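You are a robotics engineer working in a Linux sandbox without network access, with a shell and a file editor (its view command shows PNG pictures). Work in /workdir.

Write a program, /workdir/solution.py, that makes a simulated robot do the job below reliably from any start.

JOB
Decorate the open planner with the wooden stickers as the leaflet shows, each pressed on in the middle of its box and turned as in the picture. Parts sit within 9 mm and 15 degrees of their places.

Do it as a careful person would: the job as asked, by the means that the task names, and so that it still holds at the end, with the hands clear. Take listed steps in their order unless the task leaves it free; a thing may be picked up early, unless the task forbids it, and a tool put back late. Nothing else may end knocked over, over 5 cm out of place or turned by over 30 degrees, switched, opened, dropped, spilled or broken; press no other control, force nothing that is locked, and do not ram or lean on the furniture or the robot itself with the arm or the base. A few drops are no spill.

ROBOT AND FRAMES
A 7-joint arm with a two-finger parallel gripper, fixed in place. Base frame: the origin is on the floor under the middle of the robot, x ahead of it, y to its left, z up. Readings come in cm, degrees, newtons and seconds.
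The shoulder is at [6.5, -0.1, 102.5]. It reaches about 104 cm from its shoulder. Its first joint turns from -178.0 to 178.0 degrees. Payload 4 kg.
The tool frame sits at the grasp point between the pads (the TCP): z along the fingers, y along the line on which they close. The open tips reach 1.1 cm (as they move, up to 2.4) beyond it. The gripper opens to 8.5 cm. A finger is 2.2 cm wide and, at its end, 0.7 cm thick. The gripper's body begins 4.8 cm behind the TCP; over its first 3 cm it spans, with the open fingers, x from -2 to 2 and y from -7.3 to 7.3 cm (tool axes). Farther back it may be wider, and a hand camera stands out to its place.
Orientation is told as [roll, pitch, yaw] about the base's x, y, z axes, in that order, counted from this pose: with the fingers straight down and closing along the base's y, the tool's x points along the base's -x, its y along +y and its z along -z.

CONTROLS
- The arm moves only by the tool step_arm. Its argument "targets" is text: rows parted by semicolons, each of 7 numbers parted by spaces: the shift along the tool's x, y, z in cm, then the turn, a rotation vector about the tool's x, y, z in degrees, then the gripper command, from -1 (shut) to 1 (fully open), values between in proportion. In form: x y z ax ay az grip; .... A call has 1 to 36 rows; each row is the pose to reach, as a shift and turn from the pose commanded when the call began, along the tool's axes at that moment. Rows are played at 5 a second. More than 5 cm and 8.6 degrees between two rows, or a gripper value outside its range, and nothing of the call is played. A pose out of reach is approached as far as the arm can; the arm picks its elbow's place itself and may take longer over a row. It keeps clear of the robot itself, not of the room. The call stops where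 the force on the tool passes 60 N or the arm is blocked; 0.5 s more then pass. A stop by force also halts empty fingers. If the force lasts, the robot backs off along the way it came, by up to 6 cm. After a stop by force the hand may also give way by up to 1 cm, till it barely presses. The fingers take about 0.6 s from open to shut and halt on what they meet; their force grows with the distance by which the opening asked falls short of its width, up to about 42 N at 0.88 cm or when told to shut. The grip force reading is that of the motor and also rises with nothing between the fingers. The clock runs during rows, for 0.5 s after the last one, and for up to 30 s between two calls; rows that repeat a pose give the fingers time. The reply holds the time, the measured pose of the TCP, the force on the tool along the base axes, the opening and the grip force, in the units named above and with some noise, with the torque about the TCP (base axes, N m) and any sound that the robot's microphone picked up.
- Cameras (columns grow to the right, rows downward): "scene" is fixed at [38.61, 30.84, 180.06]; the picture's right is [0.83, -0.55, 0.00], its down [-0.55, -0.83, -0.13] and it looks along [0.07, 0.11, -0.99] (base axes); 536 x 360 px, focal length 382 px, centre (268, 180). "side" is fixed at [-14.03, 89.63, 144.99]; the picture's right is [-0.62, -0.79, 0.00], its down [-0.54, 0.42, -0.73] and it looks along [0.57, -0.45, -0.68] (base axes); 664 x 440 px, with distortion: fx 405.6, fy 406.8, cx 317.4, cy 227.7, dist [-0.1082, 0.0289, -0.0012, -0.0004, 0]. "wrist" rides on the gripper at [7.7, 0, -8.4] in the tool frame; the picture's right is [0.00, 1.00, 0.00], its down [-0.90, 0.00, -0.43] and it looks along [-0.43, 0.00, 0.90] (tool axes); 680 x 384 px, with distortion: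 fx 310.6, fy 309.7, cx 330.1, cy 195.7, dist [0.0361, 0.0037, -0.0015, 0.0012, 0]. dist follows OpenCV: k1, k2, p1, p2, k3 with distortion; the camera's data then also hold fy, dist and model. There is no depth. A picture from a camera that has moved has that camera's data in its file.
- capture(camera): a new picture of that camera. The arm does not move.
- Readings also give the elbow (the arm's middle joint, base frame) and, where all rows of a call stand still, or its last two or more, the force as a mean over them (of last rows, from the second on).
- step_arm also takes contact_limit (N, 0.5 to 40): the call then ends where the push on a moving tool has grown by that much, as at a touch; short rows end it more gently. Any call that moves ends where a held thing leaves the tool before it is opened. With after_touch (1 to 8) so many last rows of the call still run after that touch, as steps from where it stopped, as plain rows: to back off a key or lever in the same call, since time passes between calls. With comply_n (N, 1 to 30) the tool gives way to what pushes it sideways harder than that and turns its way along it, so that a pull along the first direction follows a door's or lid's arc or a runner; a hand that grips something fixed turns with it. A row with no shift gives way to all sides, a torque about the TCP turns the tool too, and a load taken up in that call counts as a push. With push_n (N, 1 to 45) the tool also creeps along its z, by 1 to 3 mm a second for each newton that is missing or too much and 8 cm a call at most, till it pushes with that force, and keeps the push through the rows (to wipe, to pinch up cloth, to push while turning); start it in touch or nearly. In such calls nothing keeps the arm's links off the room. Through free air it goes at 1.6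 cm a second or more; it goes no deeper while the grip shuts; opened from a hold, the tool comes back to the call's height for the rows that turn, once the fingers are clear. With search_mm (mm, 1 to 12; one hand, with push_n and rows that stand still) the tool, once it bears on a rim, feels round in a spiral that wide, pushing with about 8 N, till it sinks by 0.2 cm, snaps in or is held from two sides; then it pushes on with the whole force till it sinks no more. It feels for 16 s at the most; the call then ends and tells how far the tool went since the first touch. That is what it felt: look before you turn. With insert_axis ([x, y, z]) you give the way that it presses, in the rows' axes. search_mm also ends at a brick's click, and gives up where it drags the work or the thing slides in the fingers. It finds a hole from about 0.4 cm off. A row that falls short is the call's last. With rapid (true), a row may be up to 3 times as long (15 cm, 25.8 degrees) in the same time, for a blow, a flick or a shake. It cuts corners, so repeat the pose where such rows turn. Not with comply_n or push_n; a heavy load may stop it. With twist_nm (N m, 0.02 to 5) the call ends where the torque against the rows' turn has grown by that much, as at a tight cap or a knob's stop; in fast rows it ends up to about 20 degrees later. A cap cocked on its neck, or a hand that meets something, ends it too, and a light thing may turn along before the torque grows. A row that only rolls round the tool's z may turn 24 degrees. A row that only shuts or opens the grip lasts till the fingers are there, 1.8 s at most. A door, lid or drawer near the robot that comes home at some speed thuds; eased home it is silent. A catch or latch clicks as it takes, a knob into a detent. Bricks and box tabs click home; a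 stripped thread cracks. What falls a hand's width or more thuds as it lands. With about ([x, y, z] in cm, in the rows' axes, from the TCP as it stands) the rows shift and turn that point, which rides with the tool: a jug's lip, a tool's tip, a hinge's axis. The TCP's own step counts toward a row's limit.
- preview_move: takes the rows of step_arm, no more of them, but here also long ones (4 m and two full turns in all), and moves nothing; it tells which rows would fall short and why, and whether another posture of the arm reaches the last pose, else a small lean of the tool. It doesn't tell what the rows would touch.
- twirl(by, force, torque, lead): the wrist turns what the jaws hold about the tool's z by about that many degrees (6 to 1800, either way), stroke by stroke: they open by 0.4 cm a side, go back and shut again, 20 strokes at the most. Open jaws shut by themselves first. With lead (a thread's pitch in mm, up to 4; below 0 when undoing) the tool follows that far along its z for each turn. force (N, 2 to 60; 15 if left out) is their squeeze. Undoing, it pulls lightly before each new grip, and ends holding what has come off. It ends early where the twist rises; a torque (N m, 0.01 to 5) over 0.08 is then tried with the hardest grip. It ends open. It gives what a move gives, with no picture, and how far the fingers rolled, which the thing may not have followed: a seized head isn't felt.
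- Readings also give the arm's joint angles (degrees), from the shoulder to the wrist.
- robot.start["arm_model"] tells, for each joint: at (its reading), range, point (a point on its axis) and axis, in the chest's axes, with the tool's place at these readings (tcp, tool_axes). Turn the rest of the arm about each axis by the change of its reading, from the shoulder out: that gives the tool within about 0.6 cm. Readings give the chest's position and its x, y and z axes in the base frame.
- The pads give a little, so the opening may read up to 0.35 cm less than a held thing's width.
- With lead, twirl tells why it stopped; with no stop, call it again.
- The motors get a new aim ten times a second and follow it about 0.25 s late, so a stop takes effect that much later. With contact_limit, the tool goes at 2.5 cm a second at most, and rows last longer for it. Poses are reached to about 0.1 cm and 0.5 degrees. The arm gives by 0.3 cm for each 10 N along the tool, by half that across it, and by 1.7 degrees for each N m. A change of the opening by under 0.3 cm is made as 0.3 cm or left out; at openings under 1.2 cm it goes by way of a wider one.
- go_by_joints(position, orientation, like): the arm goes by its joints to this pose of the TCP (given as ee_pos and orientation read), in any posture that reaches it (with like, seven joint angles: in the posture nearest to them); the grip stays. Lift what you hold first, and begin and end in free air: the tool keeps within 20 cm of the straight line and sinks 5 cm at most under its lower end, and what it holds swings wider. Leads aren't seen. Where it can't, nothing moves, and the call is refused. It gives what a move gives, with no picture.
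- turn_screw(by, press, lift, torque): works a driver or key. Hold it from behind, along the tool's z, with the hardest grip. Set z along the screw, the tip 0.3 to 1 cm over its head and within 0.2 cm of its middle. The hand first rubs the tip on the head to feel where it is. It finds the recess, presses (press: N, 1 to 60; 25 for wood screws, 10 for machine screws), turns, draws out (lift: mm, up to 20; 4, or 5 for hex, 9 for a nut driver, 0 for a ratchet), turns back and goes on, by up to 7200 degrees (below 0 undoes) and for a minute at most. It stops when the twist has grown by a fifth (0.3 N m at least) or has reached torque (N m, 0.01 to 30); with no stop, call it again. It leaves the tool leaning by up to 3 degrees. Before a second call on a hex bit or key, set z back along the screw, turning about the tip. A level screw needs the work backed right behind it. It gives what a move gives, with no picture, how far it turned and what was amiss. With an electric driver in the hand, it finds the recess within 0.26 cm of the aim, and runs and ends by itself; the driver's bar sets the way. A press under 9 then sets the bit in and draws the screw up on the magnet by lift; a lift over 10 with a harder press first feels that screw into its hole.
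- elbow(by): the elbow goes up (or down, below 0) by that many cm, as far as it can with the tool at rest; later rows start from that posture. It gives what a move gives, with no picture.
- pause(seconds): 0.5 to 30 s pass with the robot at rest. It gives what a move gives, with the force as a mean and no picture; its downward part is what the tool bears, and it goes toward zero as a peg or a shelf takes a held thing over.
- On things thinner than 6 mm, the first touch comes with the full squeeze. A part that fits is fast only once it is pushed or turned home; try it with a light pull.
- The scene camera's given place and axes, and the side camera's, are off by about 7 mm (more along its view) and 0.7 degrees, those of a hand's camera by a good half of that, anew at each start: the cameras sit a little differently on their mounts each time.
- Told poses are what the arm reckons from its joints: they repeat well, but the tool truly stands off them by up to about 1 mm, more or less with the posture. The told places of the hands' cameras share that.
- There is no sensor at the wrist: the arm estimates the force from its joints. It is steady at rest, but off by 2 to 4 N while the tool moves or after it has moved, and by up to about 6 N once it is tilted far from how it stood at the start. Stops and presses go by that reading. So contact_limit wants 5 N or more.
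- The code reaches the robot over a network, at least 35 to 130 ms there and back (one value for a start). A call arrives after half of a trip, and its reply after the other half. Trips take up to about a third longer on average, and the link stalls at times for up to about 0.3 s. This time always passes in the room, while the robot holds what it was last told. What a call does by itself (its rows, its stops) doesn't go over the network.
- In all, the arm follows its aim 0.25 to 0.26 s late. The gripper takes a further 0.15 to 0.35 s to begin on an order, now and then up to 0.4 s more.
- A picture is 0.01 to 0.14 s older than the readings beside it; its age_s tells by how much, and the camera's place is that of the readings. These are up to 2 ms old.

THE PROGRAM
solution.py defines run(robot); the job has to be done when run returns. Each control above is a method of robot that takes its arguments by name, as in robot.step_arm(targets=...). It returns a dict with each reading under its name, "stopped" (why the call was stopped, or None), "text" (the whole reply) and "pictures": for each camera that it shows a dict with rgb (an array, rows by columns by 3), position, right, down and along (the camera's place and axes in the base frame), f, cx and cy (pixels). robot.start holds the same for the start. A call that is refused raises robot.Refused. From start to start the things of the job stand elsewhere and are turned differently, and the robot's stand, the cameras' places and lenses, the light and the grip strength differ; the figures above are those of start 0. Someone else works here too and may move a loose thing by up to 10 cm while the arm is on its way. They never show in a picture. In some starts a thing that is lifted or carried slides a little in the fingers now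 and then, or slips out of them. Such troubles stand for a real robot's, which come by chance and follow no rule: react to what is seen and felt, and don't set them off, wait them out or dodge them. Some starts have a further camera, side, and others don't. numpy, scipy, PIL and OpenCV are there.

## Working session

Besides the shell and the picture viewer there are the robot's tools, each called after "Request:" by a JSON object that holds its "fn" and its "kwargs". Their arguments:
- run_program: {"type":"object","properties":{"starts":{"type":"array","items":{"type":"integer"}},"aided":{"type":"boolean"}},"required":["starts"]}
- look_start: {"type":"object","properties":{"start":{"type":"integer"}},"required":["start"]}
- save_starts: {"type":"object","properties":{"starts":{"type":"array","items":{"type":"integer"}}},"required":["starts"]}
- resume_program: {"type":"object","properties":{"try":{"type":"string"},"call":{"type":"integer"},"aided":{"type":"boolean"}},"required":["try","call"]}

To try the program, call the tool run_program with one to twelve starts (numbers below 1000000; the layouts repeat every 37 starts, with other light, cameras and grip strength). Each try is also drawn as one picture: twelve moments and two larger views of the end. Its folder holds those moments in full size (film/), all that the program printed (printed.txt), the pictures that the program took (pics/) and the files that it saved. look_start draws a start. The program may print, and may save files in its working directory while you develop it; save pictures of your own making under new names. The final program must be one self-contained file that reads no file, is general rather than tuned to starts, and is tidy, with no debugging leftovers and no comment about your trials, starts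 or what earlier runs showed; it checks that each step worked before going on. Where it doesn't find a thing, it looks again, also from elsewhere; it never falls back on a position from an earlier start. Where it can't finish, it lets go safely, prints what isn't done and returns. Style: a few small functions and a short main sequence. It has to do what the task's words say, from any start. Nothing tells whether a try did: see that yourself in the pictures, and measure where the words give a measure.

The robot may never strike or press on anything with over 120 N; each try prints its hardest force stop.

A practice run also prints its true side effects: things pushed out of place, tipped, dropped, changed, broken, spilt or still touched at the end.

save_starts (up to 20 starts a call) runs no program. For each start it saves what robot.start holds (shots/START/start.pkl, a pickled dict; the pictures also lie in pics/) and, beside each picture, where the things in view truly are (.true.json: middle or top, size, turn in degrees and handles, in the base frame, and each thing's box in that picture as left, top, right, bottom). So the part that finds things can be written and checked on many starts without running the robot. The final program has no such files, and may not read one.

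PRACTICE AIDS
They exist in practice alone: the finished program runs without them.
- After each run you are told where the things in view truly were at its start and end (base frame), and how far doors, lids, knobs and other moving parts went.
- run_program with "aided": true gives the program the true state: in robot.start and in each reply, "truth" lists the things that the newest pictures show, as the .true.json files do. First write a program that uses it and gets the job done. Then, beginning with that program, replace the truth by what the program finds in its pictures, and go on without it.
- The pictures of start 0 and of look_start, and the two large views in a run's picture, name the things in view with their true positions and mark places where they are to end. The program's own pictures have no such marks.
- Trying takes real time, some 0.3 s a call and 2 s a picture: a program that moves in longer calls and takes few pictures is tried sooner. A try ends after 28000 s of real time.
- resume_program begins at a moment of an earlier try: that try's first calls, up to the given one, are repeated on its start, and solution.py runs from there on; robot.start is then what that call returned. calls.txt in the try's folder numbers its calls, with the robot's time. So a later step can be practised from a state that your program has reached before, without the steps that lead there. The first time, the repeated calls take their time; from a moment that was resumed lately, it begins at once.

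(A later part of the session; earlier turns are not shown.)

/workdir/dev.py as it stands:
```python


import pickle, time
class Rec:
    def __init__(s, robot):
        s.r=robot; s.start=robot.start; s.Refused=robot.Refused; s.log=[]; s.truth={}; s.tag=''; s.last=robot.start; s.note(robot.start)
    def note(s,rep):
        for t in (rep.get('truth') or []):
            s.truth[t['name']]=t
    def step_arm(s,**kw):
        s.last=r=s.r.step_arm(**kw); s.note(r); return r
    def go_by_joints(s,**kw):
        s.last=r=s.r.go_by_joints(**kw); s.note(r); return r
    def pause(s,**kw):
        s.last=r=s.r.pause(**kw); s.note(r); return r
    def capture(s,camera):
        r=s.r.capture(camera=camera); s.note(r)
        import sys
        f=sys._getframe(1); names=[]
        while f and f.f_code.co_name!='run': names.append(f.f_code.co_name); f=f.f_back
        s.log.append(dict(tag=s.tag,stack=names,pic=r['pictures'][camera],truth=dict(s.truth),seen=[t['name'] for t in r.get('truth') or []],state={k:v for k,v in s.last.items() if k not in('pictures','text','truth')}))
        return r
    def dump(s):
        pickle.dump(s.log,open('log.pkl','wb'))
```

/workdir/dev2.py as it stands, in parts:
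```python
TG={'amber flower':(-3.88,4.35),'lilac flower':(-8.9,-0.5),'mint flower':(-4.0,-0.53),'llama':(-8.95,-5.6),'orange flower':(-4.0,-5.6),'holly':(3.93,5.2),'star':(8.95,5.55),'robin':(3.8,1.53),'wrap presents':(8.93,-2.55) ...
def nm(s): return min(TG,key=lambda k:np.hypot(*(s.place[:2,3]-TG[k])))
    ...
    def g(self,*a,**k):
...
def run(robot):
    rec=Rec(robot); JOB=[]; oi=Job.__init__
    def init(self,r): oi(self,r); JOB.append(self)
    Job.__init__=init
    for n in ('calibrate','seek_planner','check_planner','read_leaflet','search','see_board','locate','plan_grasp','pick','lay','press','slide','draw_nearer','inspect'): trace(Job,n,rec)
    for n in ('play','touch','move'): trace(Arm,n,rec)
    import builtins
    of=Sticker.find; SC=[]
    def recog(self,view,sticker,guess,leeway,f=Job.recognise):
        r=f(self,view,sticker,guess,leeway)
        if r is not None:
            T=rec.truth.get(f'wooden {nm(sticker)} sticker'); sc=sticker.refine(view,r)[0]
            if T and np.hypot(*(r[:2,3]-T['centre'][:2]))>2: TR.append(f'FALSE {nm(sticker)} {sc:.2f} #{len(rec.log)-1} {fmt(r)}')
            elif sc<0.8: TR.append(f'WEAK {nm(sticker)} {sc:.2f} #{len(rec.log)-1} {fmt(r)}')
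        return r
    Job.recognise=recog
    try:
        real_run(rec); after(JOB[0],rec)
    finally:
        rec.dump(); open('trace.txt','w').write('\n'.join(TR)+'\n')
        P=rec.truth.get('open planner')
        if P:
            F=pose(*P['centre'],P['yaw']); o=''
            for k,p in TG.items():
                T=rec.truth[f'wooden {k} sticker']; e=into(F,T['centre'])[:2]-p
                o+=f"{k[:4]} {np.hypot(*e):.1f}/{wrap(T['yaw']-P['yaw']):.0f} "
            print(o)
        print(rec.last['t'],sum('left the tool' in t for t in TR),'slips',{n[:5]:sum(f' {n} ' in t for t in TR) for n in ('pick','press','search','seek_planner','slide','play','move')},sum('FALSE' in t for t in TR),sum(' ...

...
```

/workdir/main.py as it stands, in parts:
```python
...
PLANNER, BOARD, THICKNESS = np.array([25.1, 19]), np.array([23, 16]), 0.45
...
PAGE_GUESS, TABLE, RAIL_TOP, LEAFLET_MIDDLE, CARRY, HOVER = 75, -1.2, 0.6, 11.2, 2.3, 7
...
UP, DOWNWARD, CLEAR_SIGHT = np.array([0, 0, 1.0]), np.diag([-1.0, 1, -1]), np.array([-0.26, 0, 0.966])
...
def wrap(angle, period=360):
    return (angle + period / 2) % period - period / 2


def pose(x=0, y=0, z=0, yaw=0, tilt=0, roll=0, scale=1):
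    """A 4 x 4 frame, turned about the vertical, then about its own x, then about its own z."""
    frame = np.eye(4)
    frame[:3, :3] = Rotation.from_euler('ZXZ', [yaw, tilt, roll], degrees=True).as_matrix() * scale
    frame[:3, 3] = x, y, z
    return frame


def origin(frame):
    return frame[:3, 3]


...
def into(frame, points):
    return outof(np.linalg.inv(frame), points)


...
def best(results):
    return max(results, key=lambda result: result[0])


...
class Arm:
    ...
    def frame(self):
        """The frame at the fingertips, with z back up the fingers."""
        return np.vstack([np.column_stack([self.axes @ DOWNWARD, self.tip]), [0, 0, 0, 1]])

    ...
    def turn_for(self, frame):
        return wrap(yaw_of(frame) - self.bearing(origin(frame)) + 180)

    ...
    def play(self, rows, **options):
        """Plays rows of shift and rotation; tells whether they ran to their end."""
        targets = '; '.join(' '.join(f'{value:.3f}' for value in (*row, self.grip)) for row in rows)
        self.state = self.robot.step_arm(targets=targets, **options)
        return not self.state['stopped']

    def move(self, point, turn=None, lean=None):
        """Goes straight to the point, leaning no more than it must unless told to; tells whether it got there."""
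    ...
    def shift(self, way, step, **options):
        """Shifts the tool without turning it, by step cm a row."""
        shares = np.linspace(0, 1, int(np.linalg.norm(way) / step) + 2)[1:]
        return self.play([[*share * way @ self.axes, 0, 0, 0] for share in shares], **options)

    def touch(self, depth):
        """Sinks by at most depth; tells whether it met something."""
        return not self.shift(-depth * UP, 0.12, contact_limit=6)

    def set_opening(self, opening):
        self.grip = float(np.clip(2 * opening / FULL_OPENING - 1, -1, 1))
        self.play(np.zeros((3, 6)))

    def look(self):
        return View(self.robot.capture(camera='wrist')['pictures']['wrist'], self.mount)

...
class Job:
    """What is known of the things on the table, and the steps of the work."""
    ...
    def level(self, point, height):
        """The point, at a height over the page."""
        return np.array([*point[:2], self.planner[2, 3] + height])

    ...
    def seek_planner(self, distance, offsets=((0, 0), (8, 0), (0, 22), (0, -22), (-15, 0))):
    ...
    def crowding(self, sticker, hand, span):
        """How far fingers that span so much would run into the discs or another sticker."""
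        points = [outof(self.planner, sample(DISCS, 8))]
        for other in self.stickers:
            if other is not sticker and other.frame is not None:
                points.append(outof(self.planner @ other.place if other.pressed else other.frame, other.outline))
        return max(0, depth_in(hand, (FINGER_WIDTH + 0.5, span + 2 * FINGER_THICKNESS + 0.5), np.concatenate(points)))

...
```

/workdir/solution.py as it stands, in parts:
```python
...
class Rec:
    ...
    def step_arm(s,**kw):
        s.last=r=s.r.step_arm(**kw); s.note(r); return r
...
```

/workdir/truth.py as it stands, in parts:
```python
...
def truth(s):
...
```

View /workdir/v/a.png

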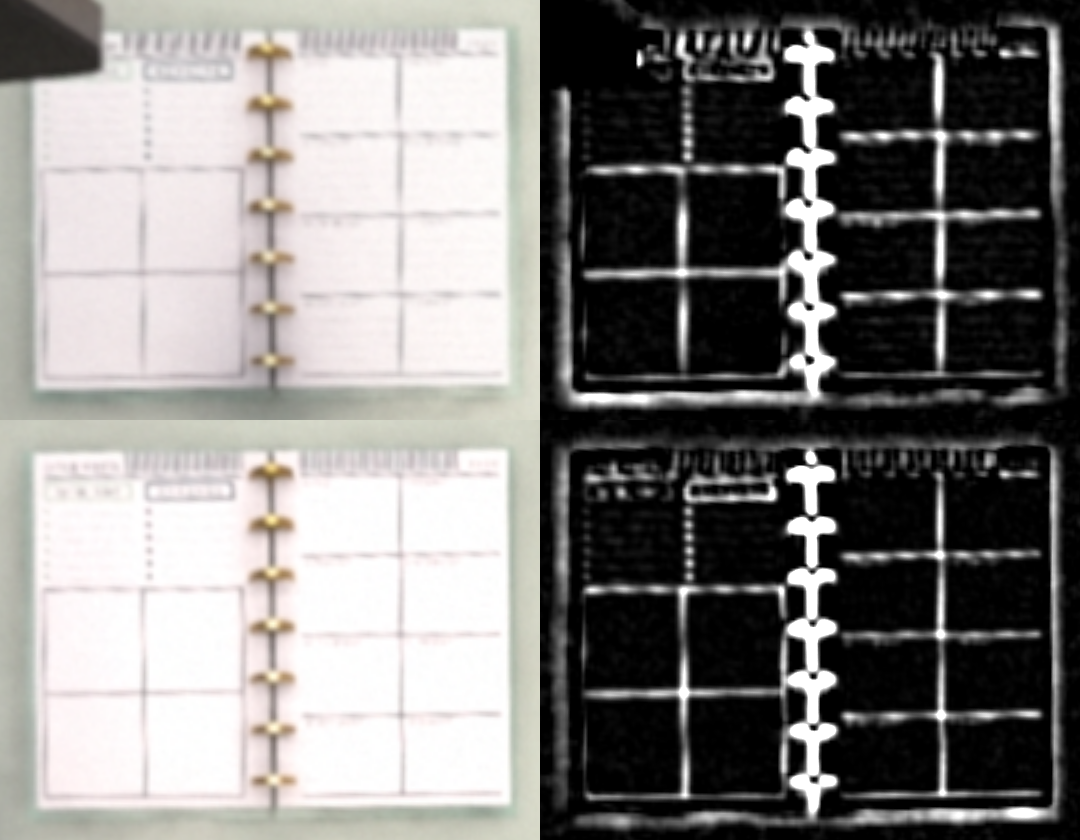

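```bash
cd /workdir && cat > cams.py <<'E'
import pickle,cv2,numpy as np,sys,os
R=[]
for s in sorted(os.listdir('shots'),key=int):
    p=pickle.load(open(f'shots/{s}/start.pkl','rb'))['pictures']['wrist']; g=p['rgb'].astype(np.float32).mean(2)
    def gr(x): return np.hypot(cv2.Sobel(x,cv2.CV_32F,1,0),cv2.Sobel(x,cv2.CV_32F,0,1))
    a=gr(g); b=gr(cv2.GaussianBlur(g,(0,0),1.5)); m=(b>np.percentile(b,99.3))&(b>=cv2.dilate(b,np.ones((1,3))))
    r=np.median(a[m]/b[m]); sig=1.5/np.sqrt(max(r*r-1,1e-3))
    n=np.median(abs(cv2.Laplacian(g,cv2.CV_32F)))/0.6745/4.47
    R.append((sig,int(s),n,g.mean(),p['rgb'].mean((0,1))/g.mean(),p['f']))
R.sort(key=lambda r:-r[0])
print('blur',[(s,round(float(b),2)) for b,s,*_ in R[:10]],'median',R[len(R)//2][0],'min',R[-1][:2])
R.sort(key=lambda r:-r[2]); print('noise',[(r[1],round(float(r[2]),1)) for r in R[:8]],R[len(R)//2][2])
R.sort(key=lambda r:-r[3]); print('bright',[(r[1],round(float(r[3]))) for r in R[:5]+R[-5:]])
R.sort(key=lambda r:r[4][0]-r[4][2]); print('cast',[(r[1],round(float(r[4][0]-r[4][2]),2)) for r in R[:4]+R[-4:]])
E
python cams.py; python - <<'E'
# locate the press calls by time
L=[l.split() for l in open('/workdir/runs/015_start36/calls.txt') if l[0].isdigit()]
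print([(l[0],l[1],l[3][:4]) for l in L if 165<float(l[1])<182])
E
```

```text
blur [(5, 1.26), (1, 1.18), (10, 1.18), (16, 1.16), (17, 1.15), (21, 1.12), (23, 1.09), (24, 1.08), (36, 1.07), (4, 1.06)] median 0.94222444 min (np.float32(0.7200722), 6)
noise [(0, 1.9), (35, 1.8), (19, 1.8), (29, 1.7), (6, 1.7), (20, 1.7), (25, 1.7), (34, 1.7)] 0.99502
bright [(31, 172), (26, 165), (1, 163), (30, 162), (35, 153), (17, 112), (16, 112), (22, 112), (32, 107), (18, 97)]
cast [(15, -0.0), (2, 0.0), (29, 0.01), (1, 0.01), (9, 0.18), (24, 0.18), (10, 0.19), (35, 0.33)]
[('69', '167.6', 'step'), ('70', '167.7', 'capt'), ('71', '171.2', 'step'), ('72', '172.1', 'step'), ('73', '174.8', 'step'), ('74', '178.2', 'step'), ('75', '180.3', 'step')]
```

```bash
cd /workdir && cat > x_press.py <<'E'
import numpy as np
from scipy.spatial.transform import Rotation
NAME='wooden fir tree sticker'
def show(tag,r):
    T={t['name']:t for t in r.get('truth') or []}
    ax=Rotation.from_euler('xyz',r['orientation'],degrees=True).as_matrix()@np.diag([-1.,1,-1])
    s=T.get(NAME,{}); p=T.get('open planner',{})
    print(tag,r['t'],'tip',(r['ee_pos']+2.33*ax[:,2]).round(2),'F',r['force'],'s',s.get('centre'),s.get('yaw'),'p',p.get('centre'),p.get('yaw'),(r.get('stopped') or '')[:30])
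    return ax
def rows(ax,ways,g=-1): return '; '.join(' '.join(f'{v:.3f}' for v in (*(np.array(w)@ax),0,0,0,g)) for w in ways)
def run(robot):
    ax=show('start',robot.start)
    for i in range(4):
        ax=show('push',robot.step_arm(targets=rows(ax,[(0,0,0)]*4),push_n=35,insert_axis=(-ax[2]).tolist(),comply_n=3))
    for i in range(8):
        ax=show('lift',robot.step_arm(targets=rows(ax,[(0,0,0.4)])))
E
cp x_press.py solution.py
```

```text
(no output)
```

Request:
{"fn": "resume_program", "kwargs": {"try": "015_start36", "call": 73, "aided": true}}

```text
start 36: the program ran to its end; ended at 186 s after 12 calls; force stops 0; side effects: none; picture: runs/016_start36/film.png
truly, at the start (base frame, cm): open planner middle [47.0, 51.9, 75.2], turned -31.0 degrees; wooden robin sticker middle [13.4, 70.0, 76.0], turned -34.0 degrees; wooden mint flower sticker middle [19.1, 65.0, 76.0], turned -50.0 degrees; wooden fir tree sticker middle [25.0, 60.2, 76.0], turned -37.0 degrees; wooden orange flower sticker middle [19.0, 76.3, 76.0], turned -46.0 degrees; wooden holly sticker middle [24.5, 71.1, 76.0], turned -31.0 degrees; wooden llama sticker middle [30.4, 66.5, 76.0], turned -44.0 degrees; wooden leaf sticker middle [57.2, 26.2, 76.0], turned -45.0 degrees; wooden wrap presents sticker middle [61.8, 20.4, 76.0], turned -61.0 degrees; wooden lilac flower sticker middle [66.5, 14.4, 76.0], turned -48.0 degrees; wooden star sticker middle [63.9, 31.5, 76.0], turned -57.0 degrees; wooden amber flower sticker middle [68.4, 25.6, 76.0], turned -42.0 degrees; long sticker board middle [21.9, 68.1, 74.9], turned -41.0 degrees
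truly, at the end (base frame, cm): open planner middle [47.0, 51.9, 75.2], turned -31.0 degrees; wooden robin sticker middle [13.4, 70.0, 76.0], turned -34.0 degrees; wooden mint flower sticker middle [19.1, 65.0, 76.0], turned -50.0 degrees; wooden fir tree sticker middle [47.1, 44.4, 75.4], turned -31.0 degrees; wooden orange flower sticker middle [19.0, 76.3, 76.0], turned -46.0 degrees; wooden holly sticker middle [24.5, 71.1, 76.0], turned -31.0 degrees; wooden llama sticker middle [30.4, 66.5, 76.0], turned -44.0 degrees; wooden leaf sticker middle [51.1, 41.4, 75.4], turned -33.0 degrees; wooden wrap presents sticker middle [61.9, 20.3, 76.0], turned -61.0 degrees; wooden lilac flower sticker middle [66.6, 14.4, 76.0], turned -48.0 degrees; wooden star sticker middle [64.0, 31.5, 76.0], turned -57.0 degrees; wooden amber flower sticker middle [68.5, 25.5, 76.0], turned -42.0 degrees; short sticker board middle [65.2, 22.9, 74.9], turned -52.0 degrees; sticker leaflet middle [65.4, 71.0, 87.3], turned -50.0 degrees; long sticker board middle [21.9, 68.1, 74.9], turned -41.0 degrees
start 174.8 tip [47.26 44.35 75.74] F [-1.8, -2.0, 1.3] s [47.1, 44.4, 75.4] -31.0 p [47.0, 51.9, 75.2] -31.0 stopped in row 10: the force o
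push 176.1 tip [47.25 44.37 75.68] F [-7.9, -9.6, 32.2] s [47.1, 44.4, 75.4] -31.0 p [47.0, 51.9, 75.2] -31.0 
push 177.5 tip [47.25 44.38 75.68] F [-3.0, -3.5, 33.5] s [47.1, 44.4, 75.4] -31.0 p [47.0, 51.9, 75.2] -31.0 
push 178.9 tip [47.26 44.38 75.68] F [-1.8, -2.2, 34.7] s [47.1, 44.4, 75.4] -31.0 p [47.0, 51.9, 75.2] -31.0 
push 180.2 tip [47.26 44.39 75.68] F [-2.0, -2.8, 35.8] s [47.1, 44.4, 75.4] -31.0 p [47.0, 51.9, 75.2] -31.0 
lift 181.0 tip [47.26 44.39 75.69] F [-0.3, -0.9, 29.4] s [47.1, 44.4, 75.4] -31.0 p [47.0, 51.9, 75.2] -31.0 
lift 181.7 tip [47.25 44.39 75.69] F [0.0, 0.8, 24.1] s [47.1, 44.4, 75.4] -31.0 p [47.0, 51.9, 75.2] -31.0 
lift 182.5 tip [47.25 44.38 75.7 ] F [1.3, 1.4, 18.1] s [47.1, 44.4, 75.4] -31.0 p [47.0, 51.9, 75.2] -31.0 
lift 183.2 tip [47.23 44.36 75.72] F [2.9, 3.0, 12.5] s [47.1, 44.4, 75.4] -31.0 p [47.0, 51.9, 75.2] -31.0 
lift 184.0 tip [47.03 44.13 75.72] F [2.6, 1.3, 7.0] s [47.1, 44.4, 75.4] -31.0 p [47.0, 51.9, 75.2] -31.0 
lift 184.8 tip [46.84 43.93 75.72] F [1.4, 0.3, 2.8] s [47.1, 44.4, 75.4] -31.0 p [47.0, 51.9, 75.2] -31.0 
lift 185.5 tip [46.74 43.76 75.92] F [0.5, -1.0, -0.3] s [47.1, 44.4, 75.4] -31.0 p [47.0, 51.9, 75.2] -31.0 
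lift 186.3 tip [46.74 43.84 76.34] F [0.7, -1.4, -0.5] s [47.1, 44.4, 75.4] -31.0 p [47.0, 51.9, 75.2] -31.0
```

```bash
cd /workdir && python - <<'E'
s=open('x_press.py').read()
s=s[:s.index('def run')]+'''def run(robot):
    ax=show('start',robot.start)
    ax=show('push',robot.step_arm(targets=rows(ax,[(0,0,0)]*14),push_n=35,insert_axis=(-ax[2]).tolist(),comply_n=3))
    for i in range(2):
        ax=show('push',robot.step_arm(targets=rows(ax,[(0,0,0)]*14),push_n=35,insert_axis=(-ax[2]).tolist(),comply_n=3))
    r=robot.step_arm(targets=rows(ax,[(0,0,0.875*k) for k in range(1,9)])); ax=show('fast lift',r)
    # nudge from the side
    tip=np.array(r['ee_pos'])+2.33*ax[:,2]
    T={t['name']:t for t in r['truth']}; c=np.array(T[NAME]['centre'])
    d=np.array([np.cos(np.radians(59)),np.sin(np.radians(59)),0])
    w=c-3.2*d+[0,0,-0.02]-tip
    ax=show('aside',robot.step_arm(targets=rows(ax,[w*[1,1,0]]+[w*[1,1,k/6] for k in range(1,7)])))
    for i in range(12):
        ax=show('nudge',robot.step_arm(targets=rows(ax,[d*0.15,d*0.3])))
    ax=show('back',robot.step_arm(targets=rows(ax,[-d,-2*d,-2*d+[0,0,3]])))
'''
open('solution.py','w').write(s)
E
```

```text
(no output)
```

Request:
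{"fn": "resume_program", "kwargs": {"try": "015_start36", "call": 73, "aided": true}}

```text
start 36: the program ran to its end; ended at 202 s after 18 calls; force stops 0; side effects: none; picture: runs/017_start36/film.png
truly, at the start (base frame, cm): open planner middle [47.0, 51.9, 75.2], turned -31.0 degrees; wooden robin sticker middle [13.4, 70.0, 76.0], turned -34.0 degrees; wooden mint flower sticker middle [19.1, 65.0, 76.0], turned -50.0 degrees; wooden fir tree sticker middle [25.0, 60.2, 76.0], turned -37.0 degrees; wooden orange flower sticker middle [19.0, 76.3, 76.0], turned -46.0 degrees; wooden holly sticker middle [24.5, 71.1, 76.0], turned -31.0 degrees; wooden llama sticker middle [30.4, 66.5, 76.0], turned -44.0 degrees; wooden leaf sticker middle [57.2, 26.2, 76.0], turned -45.0 degrees; wooden wrap presents sticker middle [61.8, 20.4, 76.0], turned -61.0 degrees; wooden lilac flower sticker middle [66.5, 14.4, 76.0], turned -48.0 degrees; wooden star sticker middle [63.9, 31.5, 76.0], turned -57.0 degrees; wooden amber flower sticker middle [68.4, 25.6, 76.0], turned -42.0 degrees; long sticker board middle [21.9, 68.1, 74.9], turned -41.0 degrees
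truly, at the end (base frame, cm): open planner middle [47.8, 53.0, 75.2], turned -28.0 degrees; wooden robin sticker middle [13.4, 70.0, 76.0], turned -34.0 degrees; wooden mint flower sticker middle [19.1, 65.0, 76.0], turned -50.0 degrees; wooden fir tree sticker middle [49.3, 46.5, 75.4], turned -26.0 degrees; wooden orange flower sticker middle [19.0, 76.3, 76.0], turned -46.0 degrees; wooden holly sticker middle [24.5, 71.1, 76.0], turned -31.0 degrees; wooden llama sticker middle [30.4, 66.5, 76.0], turned -44.0 degrees; wooden leaf sticker middle [52.4, 42.8, 75.4], turned -30.0 degrees; wooden wrap presents sticker middle [61.9, 20.3, 76.0], turned -61.0 degrees; wooden lilac flower sticker middle [66.6, 14.4, 76.0], turned -48.0 degrees; wooden star sticker middle [64.0, 31.5, 76.0], turned -57.0 degrees; wooden amber flower sticker middle [68.5, 25.5, 76.0], turned -42.0 degrees; short sticker board middle [65.2, 22.9, 74.9], turned -52.0 degrees; sticker leaflet middle [65.4, 71.0, 87.3], turned -50.0 degrees; long sticker board middle [21.9, 68.1, 74.9], turned -41.0 degrees
start 174.8 tip [47.26 44.35 75.74] F [-1.8, -2.0, 1.3] s [47.1, 44.4, 75.4] -31.0 p [47.0, 51.9, 75.2] -31.0 stopped in row 10: the force o
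push 178.1 tip [47.25 44.38 75.68] F [-2.7, -3.7, 34.6] s [47.1, 44.4, 75.4] -31.0 p [47.0, 51.9, 75.2] -31.0 
push 181.5 tip [47.25 44.38 75.68] F [-2.8, -2.8, 35.7] s [47.1, 44.4, 75.4] -31.0 p [47.0, 51.9, 75.2] -31.0 
push 184.9 tip [47.25 44.38 75.68] F [-1.5, -2.8, 34.9] s [47.1, 44.4, 75.4] -31.0 p [47.0, 51.9, 75.2] -31.0 
fast lift 187.0 tip [46.71 43.85 80.02] F [-0.1, -2.0, -0.3] s [47.1, 44.4, 75.4] -31.0 p [47.0, 51.9, 75.2] -31.0 
aside 189.0 tip [45.44 41.66 75.43] F [-0.7, -1.9, 1.6] s [47.1, 44.4, 75.4] -31.0 p [47.0, 51.9, 75.2] -31.0 
nudge 190.0 tip [45.65 41.89 75.44] F [-1.5, -2.0, 0.1] s [47.1, 44.4, 75.4] -31.0 p [47.0, 51.9, 75.2] -31.0 
nudge 190.9 tip [45.76 42.15 75.44] F [-2.2, -3.4, 0.5] s [47.3, 44.5, 75.4] -30.0 p [47.1, 52.0, 75.2] -31.0 
nudge 191.9 tip [45.89 42.36 75.44] F [-3.2, -3.4, 0.8] s [47.4, 44.7, 75.4] -30.0 p [47.2, 52.2, 75.2] -31.0 
nudge 192.8 tip [46.16 42.65 75.48] F [-2.2, -3.6, 0.3] s [47.7, 44.9, 75.4] -29.0 p [47.4, 52.4, 75.2] -30.0 
nudge 193.8 tip [46.22 42.86 75.5 ] F [-1.4, -3.0, -0.2] s [47.9, 45.1, 75.4] -29.0 p [47.5, 52.6, 75.2] -30.0 
nudge 194.8 tip [46.34 43.11 75.49] F [-2.2, -4.4, -0.9] s [48.0, 45.3, 75.4] -28.0 p [47.6, 52.7, 75.2] -29.0 
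nudge 195.7 tip [46.51 43.37 75.43] F [-1.8, -3.8, -0.1] s [48.3, 45.5, 75.4] -28.0 p [47.7, 52.9, 75.2] -28.0 
nudge 196.7 tip [46.67 43.71 75.45] F [-0.1, -2.0, -1.4] s [48.5, 45.8, 75.4] -26.0 p [47.8, 53.0, 75.2] -28.0 
nudge 197.7 tip [46.93 43.88 75.47] F [-0.5, -1.5, -1.0] s [48.7, 45.9, 75.4] -26.0 p [47.8, 53.0, 75.2] -28.0 
nudge 198.6 tip [46.98 44.19 75.45] F [-0.6, -1.4, -0.7] s [48.9, 46.1, 75.4] -26.0 p [47.8, 53.0, 75.2] -28.0 
nudge 199.6 tip [47.23 44.36 75.48] F [-0.8, -0.9, -0.5] s [49.1, 46.3, 75.4] -26.0 p [47.8, 53.0, 75.2] -28.0 
nudge 200.6 tip [47.36 44.66 75.48] F [0.7, -0.3, 0.2] s [49.3, 46.5, 75.4] -26.0 p [47.8, 53.0, 75.2] -28.0 
back 201.7 tip [46.31 42.93 78.47] F [0.7, -0.6, -0.1] s [49.3, 46.5, 75.4] -26.0 p [47.8, 53.0, 75.2] -28.0
```

```bash
cd /workdir && cat > x_glue.py <<'E'

VAR=[(0,0,0),(8,5,0),(12,5,0),(12,20,0),(20,7,0),(20,25,0),(35,7,0),(35,14,0),(35,30,0),(35,14,3),(35,30,3)]
def rel(rec,s):
    T=rec.truth[f'wooden {nm(s)} sticker']; P=rec.truth['open planner']
    return np.array(T['centre'][:2]), into(pose(*P['centre'],P['yaw']),T['centre'])[:2]
def nudge(job,s,length=1.0):
    arm=job.arm; rec=arm.robot; C=[]
    for a in range(0,360,15):
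        x,y=into(pose(yaw=a),s.outline)[:,:2].T
        h=s.frame@pose(yaw=a)@pose(0,y.min()-0.7-0.35)
        C.append((-job.crowding(s,h,0)*10-abs(arm.turn_for(h))/200-abs(x[y<y.min()+0.1].mean()),h))
    h=best(C)[1]; p=job.level(origin(h),0.2)
    arm.set_opening(0); arm.move(job.level(p,2),arm.turn_for(h)); arm.move(p); a0,r0=rel(rec,s); o=''
    for k in range(2):
        arm.shift(h[:3,1]*(length+0.35*(k==0)),0.15); a1,r1=rel(rec,s); o+=f' moved {np.linalg.norm(a1-a0):.1f} slid {np.linalg.norm(r1-r0):.1f};'
    arm.shift(-h[:3,1]*0.6,0.3); arm.shift(5*UP,1)
    return o
def xpress(self,sticker):
    F,n,c=VAR.pop(0)
    arm, top = self.arm, self.level(origin(sticker.frame), THICKNESS)
    arm.set_opening(0); arm.move(top + 0.8 * UP); a0,r0=rel(arm.robot,sticker); arm.touch(1.3)
    if F: arm.play(np.zeros((n, 6)), push_n=F, insert_axis=(-UP @ arm.axes).tolist(), **(dict(comply_n=c) if c else {}))
    f=arm.state['force']
    arm.shift(HOVER * UP, 1); a1,r1=rel(arm.robot,sticker)
    print(nm(sticker)[:5],F,n,c,f,f'shift {np.linalg.norm(r1-r0):.1f}',nudge(self,sticker,0.6))
    self.seek_planner(36)
    return True
Job.press=xpress
Job.inspect=lambda self:None
E
cat main.py dev.py dev2.py x_glue.py > solution.py
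```

```text
(no output)
```

Request:
{"fn": "run_program", "kwargs": {"starts": [30], "aided": true}}

```text
start 30: the program ran to its end; ended at 775 s after 416 calls; force stops 0; side effects: none; picture: runs/018_start30/film.png
truly, at the start (base frame, cm): open planner middle [40.3, 43.7, 75.2], turned -149.0 degrees; wooden robin sticker middle [5.2, 65.6, 76.0], turned -47.0 degrees; wooden mint flower sticker middle [9.6, 59.4, 76.0], turned -63.0 degrees; wooden fir tree sticker middle [14.2, 53.4, 76.0], turned -50.0 degrees; wooden orange flower sticker middle [12.2, 70.4, 76.0], turned -59.0 degrees; wooden holly sticker middle [16.3, 64.0, 76.0], turned -44.0 degrees; wooden llama sticker middle [20.9, 58.2, 76.0], turned -57.0 degrees; wooden leaf sticker middle [50.1, 19.4, 76.0], turned -41.0 degrees; wooden wrap presents sticker middle [55.1, 13.8, 76.0], turned -57.0 degrees; wooden lilac flower sticker middle [60.1, 8.2, 76.0], turned -44.0 degrees; wooden star sticker middle [56.4, 25.1, 76.0], turned -53.0 degrees; wooden amber flower sticker middle [61.3, 19.4, 76.0], turned -38.0 degrees; short sticker board middle [58.2, 16.6, 74.9], turned -48.0 degrees; sticker leaflet middle [62.9, 61.6, 87.3], turned -43.0 degrees; long sticker board middle [13.1, 61.8, 74.9], turned -54.0 degrees
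truly, at the end (base frame, cm): open planner middle [41.7, 43.4, 75.2], turned -150.0 degrees; wooden robin sticker middle [40.3, 40.1, 75.4], turned -151.0 degrees; wooden mint flower sticker middle [45.7, 45.5, 75.4], turned -153.0 degrees; wooden fir tree sticker middle [35.8, 46.7, 75.4], turned -151.0 degrees; wooden orange flower sticker middle [40.3, 50.7, 75.4], turned -10.0 degrees; wooden holly sticker middle [41.4, 37.9, 75.4], turned -148.0 degrees; wooden llama sticker middle [47.0, 52.2, 75.4], turned -146.0 degrees; wooden leaf sticker middle [31.4, 44.5, 75.4], turned -150.0 degrees; wooden wrap presents sticker middle [33.6, 40.9, 75.4], turned -152.0 degrees; wooden lilac flower sticker middle [49.8, 47.4, 75.4], turned -143.0 degrees; wooden star sticker middle [37.5, 33.5, 75.4], turned -146.0 degrees; wooden amber flower sticker middle [48.3, 41.0, 75.4], turned -151.0 degrees; sticker leaflet middle [62.9, 61.6, 87.3], turned -43.0 degrees; short sticker board middle [58.7, 16.2, 74.9], turned -49.0 degrees; long sticker board middle [13.3, 61.7, 74.9], turned -54.0 degrees
leaf 0 0 0 [-0.6, 1.0, 1.1] shift 0.0  moved 0.7 slid 0.4; moved 1.2 slid 0.9;
fir t 8 5 0 [-1.4, -0.9, 8.1] shift 0.1  moved 0.4 slid 0.3; moved 0.7 slid 0.6;
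orang 12 5 0 [-3.5, -3.6, 12.4] shift 0.1  moved 0.0 slid 0.0; moved 0.0 slid 0.0;
llama 12 20 0 [-1.5, -2.4, 12.8] shift 0.0  moved 0.6 slid 0.2; moved 1.2 slid 0.8;
wrap  20 7 0 [-4.1, -6.5, 19.2] shift 0.0  moved 0.6 slid 0.4; moved 1.2 slid 1.0;
lilac 20 25 0 [-5.8, -2.4, 19.8] shift 0.0  moved 0.7 slid 0.7; moved 1.2 slid 1.2;
mint  35 7 0 [-10.3, -9.8, 35.4] shift 0.0  moved 0.9 slid 0.4; moved 1.4 slid 0.9;
robin 35 14 0 [-6.2, -7.5, 35.5] shift 0.1  moved 0.7 slid 0.6; moved 1.3 slid 1.2;
amber 35 30 0 [-10.7, -7.6, 36.5] shift 0.0  moved 0.5 slid 0.4; moved 1.1 slid 1.0;
holly 35 14 3 [-3.6, -0.6, 34.2] shift 0.2  moved 0.8 slid 0.8; moved 1.3 slid 1.3;
star 35 30 3 [-3.3, -1.7, 34.7] shift 0.3  moved 0.5 slid 0.5; moved 1.1 slid 1.1;
ambe 1.2/-1 lila 1.1/7 mint 0.9/-3 llam 0.6/4 oran 2.1/140 holl 1.1/2 star 1.0/4 robi 1.1/-1 wrap 0.9/-2 fir  0.7/-1 leaf 0.7/0 
775.4 1 slips {'pick': 12, 'press': 11, 'searc': 1, 'seek_': 12, 'slide': 0, 'play': 1, 'move': 1} 0 2
```

```bash
cd /workdir && cat > x_tilt.py <<'E'

def rels(rec):
    P=rec.truth['open planner']; return P,{k:rec.truth[f'wooden {k} sticker'] for k in TG}
def tilt_test(job,rec):
    arm=job.arm; P0,S0=rels(rec); F=pose(*P0['centre'][:2],75.2,P0['yaw'])
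    turn=wrap(arm.turn_for(F),180); p=origin(F)
    arm.set_opening(1.3); arm.move(p+4*UP,turn); arm.move(p+0.15*UP,turn); arm.set_opening(0); print('disc',arm.state['opening'])
    arm.shift(16*UP,0.6); arm.look()
    def dists():
        P,S=rels(rec); return {k:np.linalg.norm(np.subtract(S[k]['centre'],P['centre'])) for k in S},{k:S[k] for k in S},P
    d0,_,P=dists(); print('lifted',P['centre'],P['tilt'],arm.state['force'])
    for ang in (30,25,20):
        arm.play([[0,0,0,0,-ang*k/8,0] for k in range(1,9)]+[[0,0,0,0,-ang,0]]*6); arm.look()
        d,S,P=dists(); print('tilt',P['tilt'],'left:',[k for k in d if abs(d[k]-d0[k])>0.35 or abs(S[k]['tilt']-P['tilt'])>8])
def after(job,rec): tilt_test(job,rec)
Job.inspect=lambda self:None
E
cat > x_glue.py <<'E'

VAR=[(-1,0,0),(0,0,0),(12,5,0),(12,20,0),(20,7,0),(35,7,0),(35,14,0),(35,30,0),(35,14,3),(35,14,3),(35,30,3)]
def rel(rec,s):
    T=rec.truth[f'wooden {nm(s)} sticker']; P=rec.truth['open planner']
    return np.array(T['centre'][:2]), into(pose(*P['centre'],P['yaw']),T['centre'])[:2]
def xpress(self,sticker):
    F,n,c=VAR.pop(0)
    if F<0: return True
    arm, top = self.arm, self.level(origin(sticker.frame), THICKNESS)
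    arm.set_opening(0); arm.move(top + 0.8 * UP); a0,r0=rel(arm.robot,sticker); arm.touch(1.3)
    if F: arm.play(np.zeros((n, 6)), push_n=F, insert_axis=(-UP @ arm.axes).tolist(), **(dict(comply_n=c) if c else {}))
    f=arm.state['force']
    arm.shift(HOVER * UP, 1); a1,r1=rel(arm.robot,sticker)
    print(nm(sticker)[:5],F,n,c,f,f'shift {np.linalg.norm(r1-r0):.1f}')
    return True
Job.press=xpress
E
cat main.py dev.py dev2.py x_glue.py x_tilt.py > solution.py
```

```text
(no output)
```

Request:
{"fn": "run_program", "kwargs": {"starts": [2], "aided": true}}

```text
start 2: the program ran to its end; ended at 961 s after 518 calls; force stops 0; side effects: wk planner is still touched; picture: runs/019_start2/film.png
truly, at the start (base frame, cm): open planner middle [35.0, 48.6, 75.2], turned -111.0 degrees; wooden robin sticker middle [1.3, 68.3, 76.0], turned -45.0 degrees; wooden mint flower sticker middle [5.9, 62.3, 76.0], turned -61.0 degrees; wooden fir tree sticker middle [10.7, 56.4, 76.0], turned -48.0 degrees; wooden orange flower sticker middle [8.1, 73.4, 76.0], turned -57.0 degrees; wooden holly sticker middle [12.4, 67.2, 76.0], turned -42.0 degrees; wooden llama sticker middle [17.3, 61.5, 76.0], turned -55.0 degrees; wooden leaf sticker middle [46.9, 22.6, 76.0], turned -39.0 degrees; wooden wrap presents sticker middle [52.0, 17.2, 76.0], turned -55.0 degrees; wooden lilac flower sticker middle [57.3, 11.7, 76.0], turned -42.0 degrees; wooden star sticker middle [53.0, 28.5, 76.0], turned -51.0 degrees; wooden amber flower sticker middle [58.1, 23.0, 76.0], turned -36.0 degrees; long sticker board middle [9.3, 64.8, 74.9], turned -52.0 degrees
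truly, at the end (base frame, cm): open planner middle [34.6, 47.4, 91.4], turned -111.0 degrees; wooden robin sticker middle [59.9, 22.4, 76.3], turned -155.0 degrees; wooden mint flower sticker middle [35.3, 51.1, 89.9], turned -110.0 degrees; wooden fir tree sticker middle [27.5, 46.4, 93.3], turned -110.0 degrees; wooden orange flower sticker middle [30.7, 52.9, 89.9], turned -111.0 degrees; wooden holly sticker middle [38.2, 42.4, 93.4], turned -113.0 degrees; wooden llama sticker middle [32.3, 57.0, 87.7], turned -110.0 degrees; wooden leaf sticker middle [26.4, 44.8, 94.2], turned -114.0 degrees; wooden wrap presents sticker middle [29.3, 40.8, 95.5], turned -108.0 degrees; wooden lilac flower sticker middle [37.1, 55.1, 87.8], turned -110.0 degrees; wooden star sticker middle [37.6, 39.9, 94.6], turned -113.0 degrees; wooden amber flower sticker middle [57.9, 23.1, 76.0], turned -36.0 degrees; sticker leaflet middle [58.5, 65.3, 87.3], turned -47.0 degrees; long sticker board middle [9.1, 65.2, 74.9], turned -52.0 degrees; short sticker board middle [54.9, 20.2, 74.9], turned -46.0 degrees
fir t 0 0 0 [1.1, 0.6, 1.1] shift 0.0
orang 12 5 0 [-3.0, -5.2, 12.8] shift 0.0
llama 12 20 0 [-0.6, -5.9, 13.5] shift 0.0
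wrap  20 7 0 [-4.5, -4.8, 20.0] shift 0.0
lilac 35 7 0 [-8.6, -13.9, 34.1] shift 0.1
mint  35 14 0 [-6.8, -13.6, 34.3] shift 0.0
robin 35 30 0 [-7.6, -10.3, 35.7] shift 0.1
holly 35 14 3 [-2.3, -3.6, 34.1] shift 0.0
star 35 14 3 [-4.2, -3.1, 36.5] shift 0.1
Not done: the sticker for the box at (-4, 4) cm on the planner is not pressed on in its place.
disc 0.39
lifted [35.1, 48.7, 91.2] 0 [-0.6, -2.1, -4.5]
tilt 25 left: ['amber flower', 'star', 'robin', 'leaf']
tilt 25 left: ['amber flower', 'star', 'robin', 'leaf']
tilt 25 left: ['amber flower', 'star', 'robin', 'leaf']
ambe 31.8/75 lila 0.7/1 mint 0.3/1 llam 0.7/1 oran 0.3/0 holl 0.6/-2 star 3.0/-2 robi 32.8/-44 wrap 0.9/3 fir  0.5/1 leaf 3.6/-3 
960.4 0 slips {'pick': 18, 'press': 10, 'searc': 4, 'seek_': 1, 'slide': 2, 'play': 0, 'move': 0} 0 1
```

```bash
cd /workdir && grep -vE "check_planner|plan_grasp" runs/019_start2/trace.txt | awk '/robin/{f=1} f' | sed -n 2,75p | cut -c1-160
```

```text
102 #13 locate (leaf) -> view o8.51 bel <46.8 22.5 76.25 -41> true [46.9, 22.6, 76.0] -39.0 0
112 #13 touch (1.50) -> True o3.13 z 75.80
115 #13 pick (leaf) -> <-0.1 -0.0 0.00 -65> o1.96 bel <46.8 22.5 76.25 -41> true [46.9, 22.6, 77.5] -39.0 0
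123 #14 touch (1.20) -> True o1.96 z 75.26
126 #14 lay (leaf <-0.1 -0.0 0.00 -65>) -> None o2.92 bel <25.5 42.6 75.26 -111> true [25.6, 42.6, 75.4] -111.0 0
130 #16 locate (leaf) -> view o2.92 bel <25.5 42.6 75.64 -111> true [25.6, 42.6, 75.4] -111.0 0
130 #16 press (leaf) -> True o2.92 bel <25.5 42.6 75.64 -111> true [25.6, 42.6, 75.4] -111.0 0
136 #18 locate (fir t) -> view o2.92 bel <10.6 56.5 76.25 -48> true [10.7, 56.4, 76.0] -48.0 0
145 #18 touch (1.50) -> True o3.52 z 75.74
148 #18 pick (fir t) -> <-0.3 -0.2 0.00 -70> o2.32 bel <10.6 56.5 76.25 -48> true [10.6, 56.5, 77.6] -49.0 0
154 #19 touch (1.20) -> True o2.32 z 75.25
156 #19 lay (fir t <-0.3 -0.2 0.00 -70>) -> None o3.31 bel <27.7 47.3 75.25 -111> true [27.7, 47.2, 75.4] -110.0 0
160 #21 locate (fir t) -> view o3.31 bel <27.6 47.3 75.66 -111> true [27.7, 47.2, 75.4] -110.0 0
167 #21 touch (1.30) -> True o0.0 z 75.69
169 #21 press (fir t) -> True o0.0 bel <27.6 47.3 75.66 -111> true [27.7, 47.2, 75.4] -110.0 0
174 #23 locate (orang) -> view o0.0 bel <8.0 73.5 76.34 -57> true [8.1, 73.5, 76.0] -58.0 0
182 #25 see_board ([9.2, 64.8, 74.8]) -> (view B<9.0 65.1 74.81 -52>) o8.51
191 #25 touch (1.20) -> False o3.56 z 75.20
197 #25 slide (B<8.9 63.1 74.81 -52> [-0.1, -2.0, -0.0]) -> None o2.48
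197 #25 draw_nearer (B<8.9 63.1 74.81 -52>) -> None o2.48
200 #27 locate (orang) -> view o2.48 bel <7.8 71.5 76.25 -56> true [7.9, 71.5, 76.0] -57.0 0
211 #27 touch (1.50) -> True o3.56 z 75.73
214 #27 pick (orang) -> <0.0 -0.0 0.00 -90> o2.48 bel <7.8 71.5 76.25 -56> true [7.9, 71.5, 77.6] -57.0 0
220 #28 touch (1.20) -> True o2.48 z 75.25
223 #28 lay (orang <0.0 -0.0 0.00 -90>) -> None o3.47 bel <31.2 54.5 75.25 -111> true [31.3, 54.5, 75.4] -111.0 0
226 #30 locate (orang) -> view o3.47 bel <31.1 54.5 75.61 -111> true [31.3, 54.5, 75.4] -111.0 0
234 #30 touch (1.30) -> True o0.0 z 75.70
235 push force [-3.0, -5.2, 12.8] at [31.21 54.55 75.67] None
238 #30 press (orang) -> True o0.0 bel <31.1 54.5 75.61 -111> true [31.3, 54.5, 75.4] -111.0 0
242 #32 locate (llama) -> view o0.0 bel <17.0 59.8 76.32 -54> true [17.1, 59.7, 76.0] -55.0 0
252 #32 touch (1.50) -> True o3.4 z 75.76
255 #32 pick (llama) -> <0.1 0.0 0.00 -75> o2.28 bel <17.0 59.8 76.32 -54> true [17.0, 59.8, 77.5] -55.0 0
261 #33 touch (1.20) -> True o2.28 z 75.25
263 #33 lay (llama <0.1 0.0 0.00 -75>) -> None o3.24 bel <33.0 59.0 75.25 -111> true [33.0, 59.0, 75.4] -110.0 0
267 #35 locate (llama) -> view o3.24 bel <33.0 59.1 75.72 -110> true [33.0, 59.0, 75.4] -110.0 0
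274 #35 touch (1.30) -> True o0.0 z 75.67
279 push force [-0.6, -5.9, 13.5] at [33.04 59.12 75.65] None
281 #35 press (llama) -> True o0.0 bel <33.0 59.1 75.72 -110> true [33.0, 59.1, 75.4] -110.0 0
287 #37 locate (wrap ) -> view o0.0 bel <52.0 17.2 76.22 -52> true [52.0, 17.1, 76.0] -55.0 0
298 #37 touch (1.50) -> True o4.28 z 75.68
300 #37 pick (wrap ) -> <0.0 0.0 0.00 -70> o3.08 bel <52.0 17.2 76.22 -52> true [52.0, 17.2, 77.6] -55.0 0
308 #38 touch (1.20) -> True o3.08 z 75.21
311 #38 lay (wrap  <0.0 0.0 0.00 -70>) -> None o4.07 bel <29.3 41.2 75.21 -111> true [29.4, 41.2, 75.4] -108.0 0
316 #40 locate (wrap ) -> view o4.07 bel <29.4 41.2 75.74 -110> true [29.4, 41.2, 75.4] -108.0 0
323 #40 touch (1.30) -> True o0.0 z 75.67
325 push force [-4.5, -4.8, 20.0] at [29.43 41.19 75.64] None
327 #40 press (wrap ) -> True o0.0 bel <29.4 41.2 75.74 -110> true [29.4, 41.2, 75.4] -108.0 0
334 #42 locate (lilac) -> view o0.0 bel <57.2 11.7 76.35 -42> true [57.3, 11.7, 76.0] -42.0 0
344 #42 touch (1.50) -> True o3.68 z 75.74
347 #42 pick (lilac) -> <0.0 -0.0 0.00 -110> o2.53 bel <57.2 11.7 76.35 -42> true [57.2, 11.9, 77.4] -42.0 0
356 #43 touch (1.20) -> True o2.53 z 75.23
359 #43 lay (lilac <0.0 -0.0 0.00 -110>) -> None o3.47 bel <37.7 57.2 75.23 -111> true [37.8, 57.1, 75.4] -110.0 0
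363 #45 locate (lilac) -> view o3.47 bel <37.7 57.2 75.69 -110> true [37.8, 57.1, 75.4] -110.0 0
370 #45 touch (1.30) -> True o0.0 z 75.68
372 push force [-8.6, -13.9, 34.1] at [37.79 57.19 75.63] None
374 #45 press (lilac) -> True o0.0 bel <37.7 57.2 75.69 -110> true [37.8, 57.2, 75.4] -110.0 0
379 #47 locate (mint ) -> view o0.0 bel <5.5 60.6 76.12 -60> true [5.6, 60.6, 76.0] -61.0 0
389 #47 touch (1.50) -> True o3.68 z 75.72
391 #47 pick (mint ) -> <0.1 0.1 0.00 -60> o2.55 bel <5.5 60.6 76.12 -60> true [5.5, 60.6, 77.8] -61.0 0
398 #48 touch (1.20) -> True o2.55 z 75.23
400 #48 lay (mint  <0.1 0.1 0.00 -60>) -> None o3.52 bel <35.8 52.7 75.23 -111> true [35.8, 52.7, 75.4] -110.0 0
404 #50 locate (mint ) -> view o3.52 bel <35.8 52.7 75.70 -109> true [35.8, 52.7, 75.4] -110.0 0
412 #50 touch (1.30) -> True o0.0 z 75.69
415 push force [-6.8, -13.6, 34.3] at [35.82 52.81 75.64] None
417 #50 press (mint ) -> True o0.0 bel <35.8 52.7 75.70 -109> true [35.8, 52.7, 75.4] -110.0 0
422 #52 locate (robin) -> view o0.0 bel <0.8 66.7 76.30 -44> true [0.9, 66.7, 76.0] -45.0 0
436 #52 touch (1.50) -> True o4.07 z 75.69
438 #52 pick (robin) -> <0.3 -0.1 0.00 60> o2.92 bel <0.8 66.7 76.30 -44> true [0.8, 66.7, 77.5] -42.0 0
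445 #53 touch (1.20) -> True o2.92 z 75.22
448 #53 lay (robin <0.3 -0.1 0.00 60>) -> None o3.89 bel <35.2 44.6 75.22 -111> true [35.1, 44.7, 75.4] -110.0 0
452 #55 locate (robin) -> view o3.89 bel <35.2 44.6 75.56 -111> true [35.1, 44.7, 75.4] -110.0 0
459 #55 touch (1.30) -> True o0.0 z 75.68
465 push force [-7.6, -10.3, 35.7] at [35.23 44.66 75.64] None
467 #55 press (robin) -> True o0.0 bel <35.2 44.6 75.56 -111> true [35.1, 44.7, 80.4] -111.0 0
```

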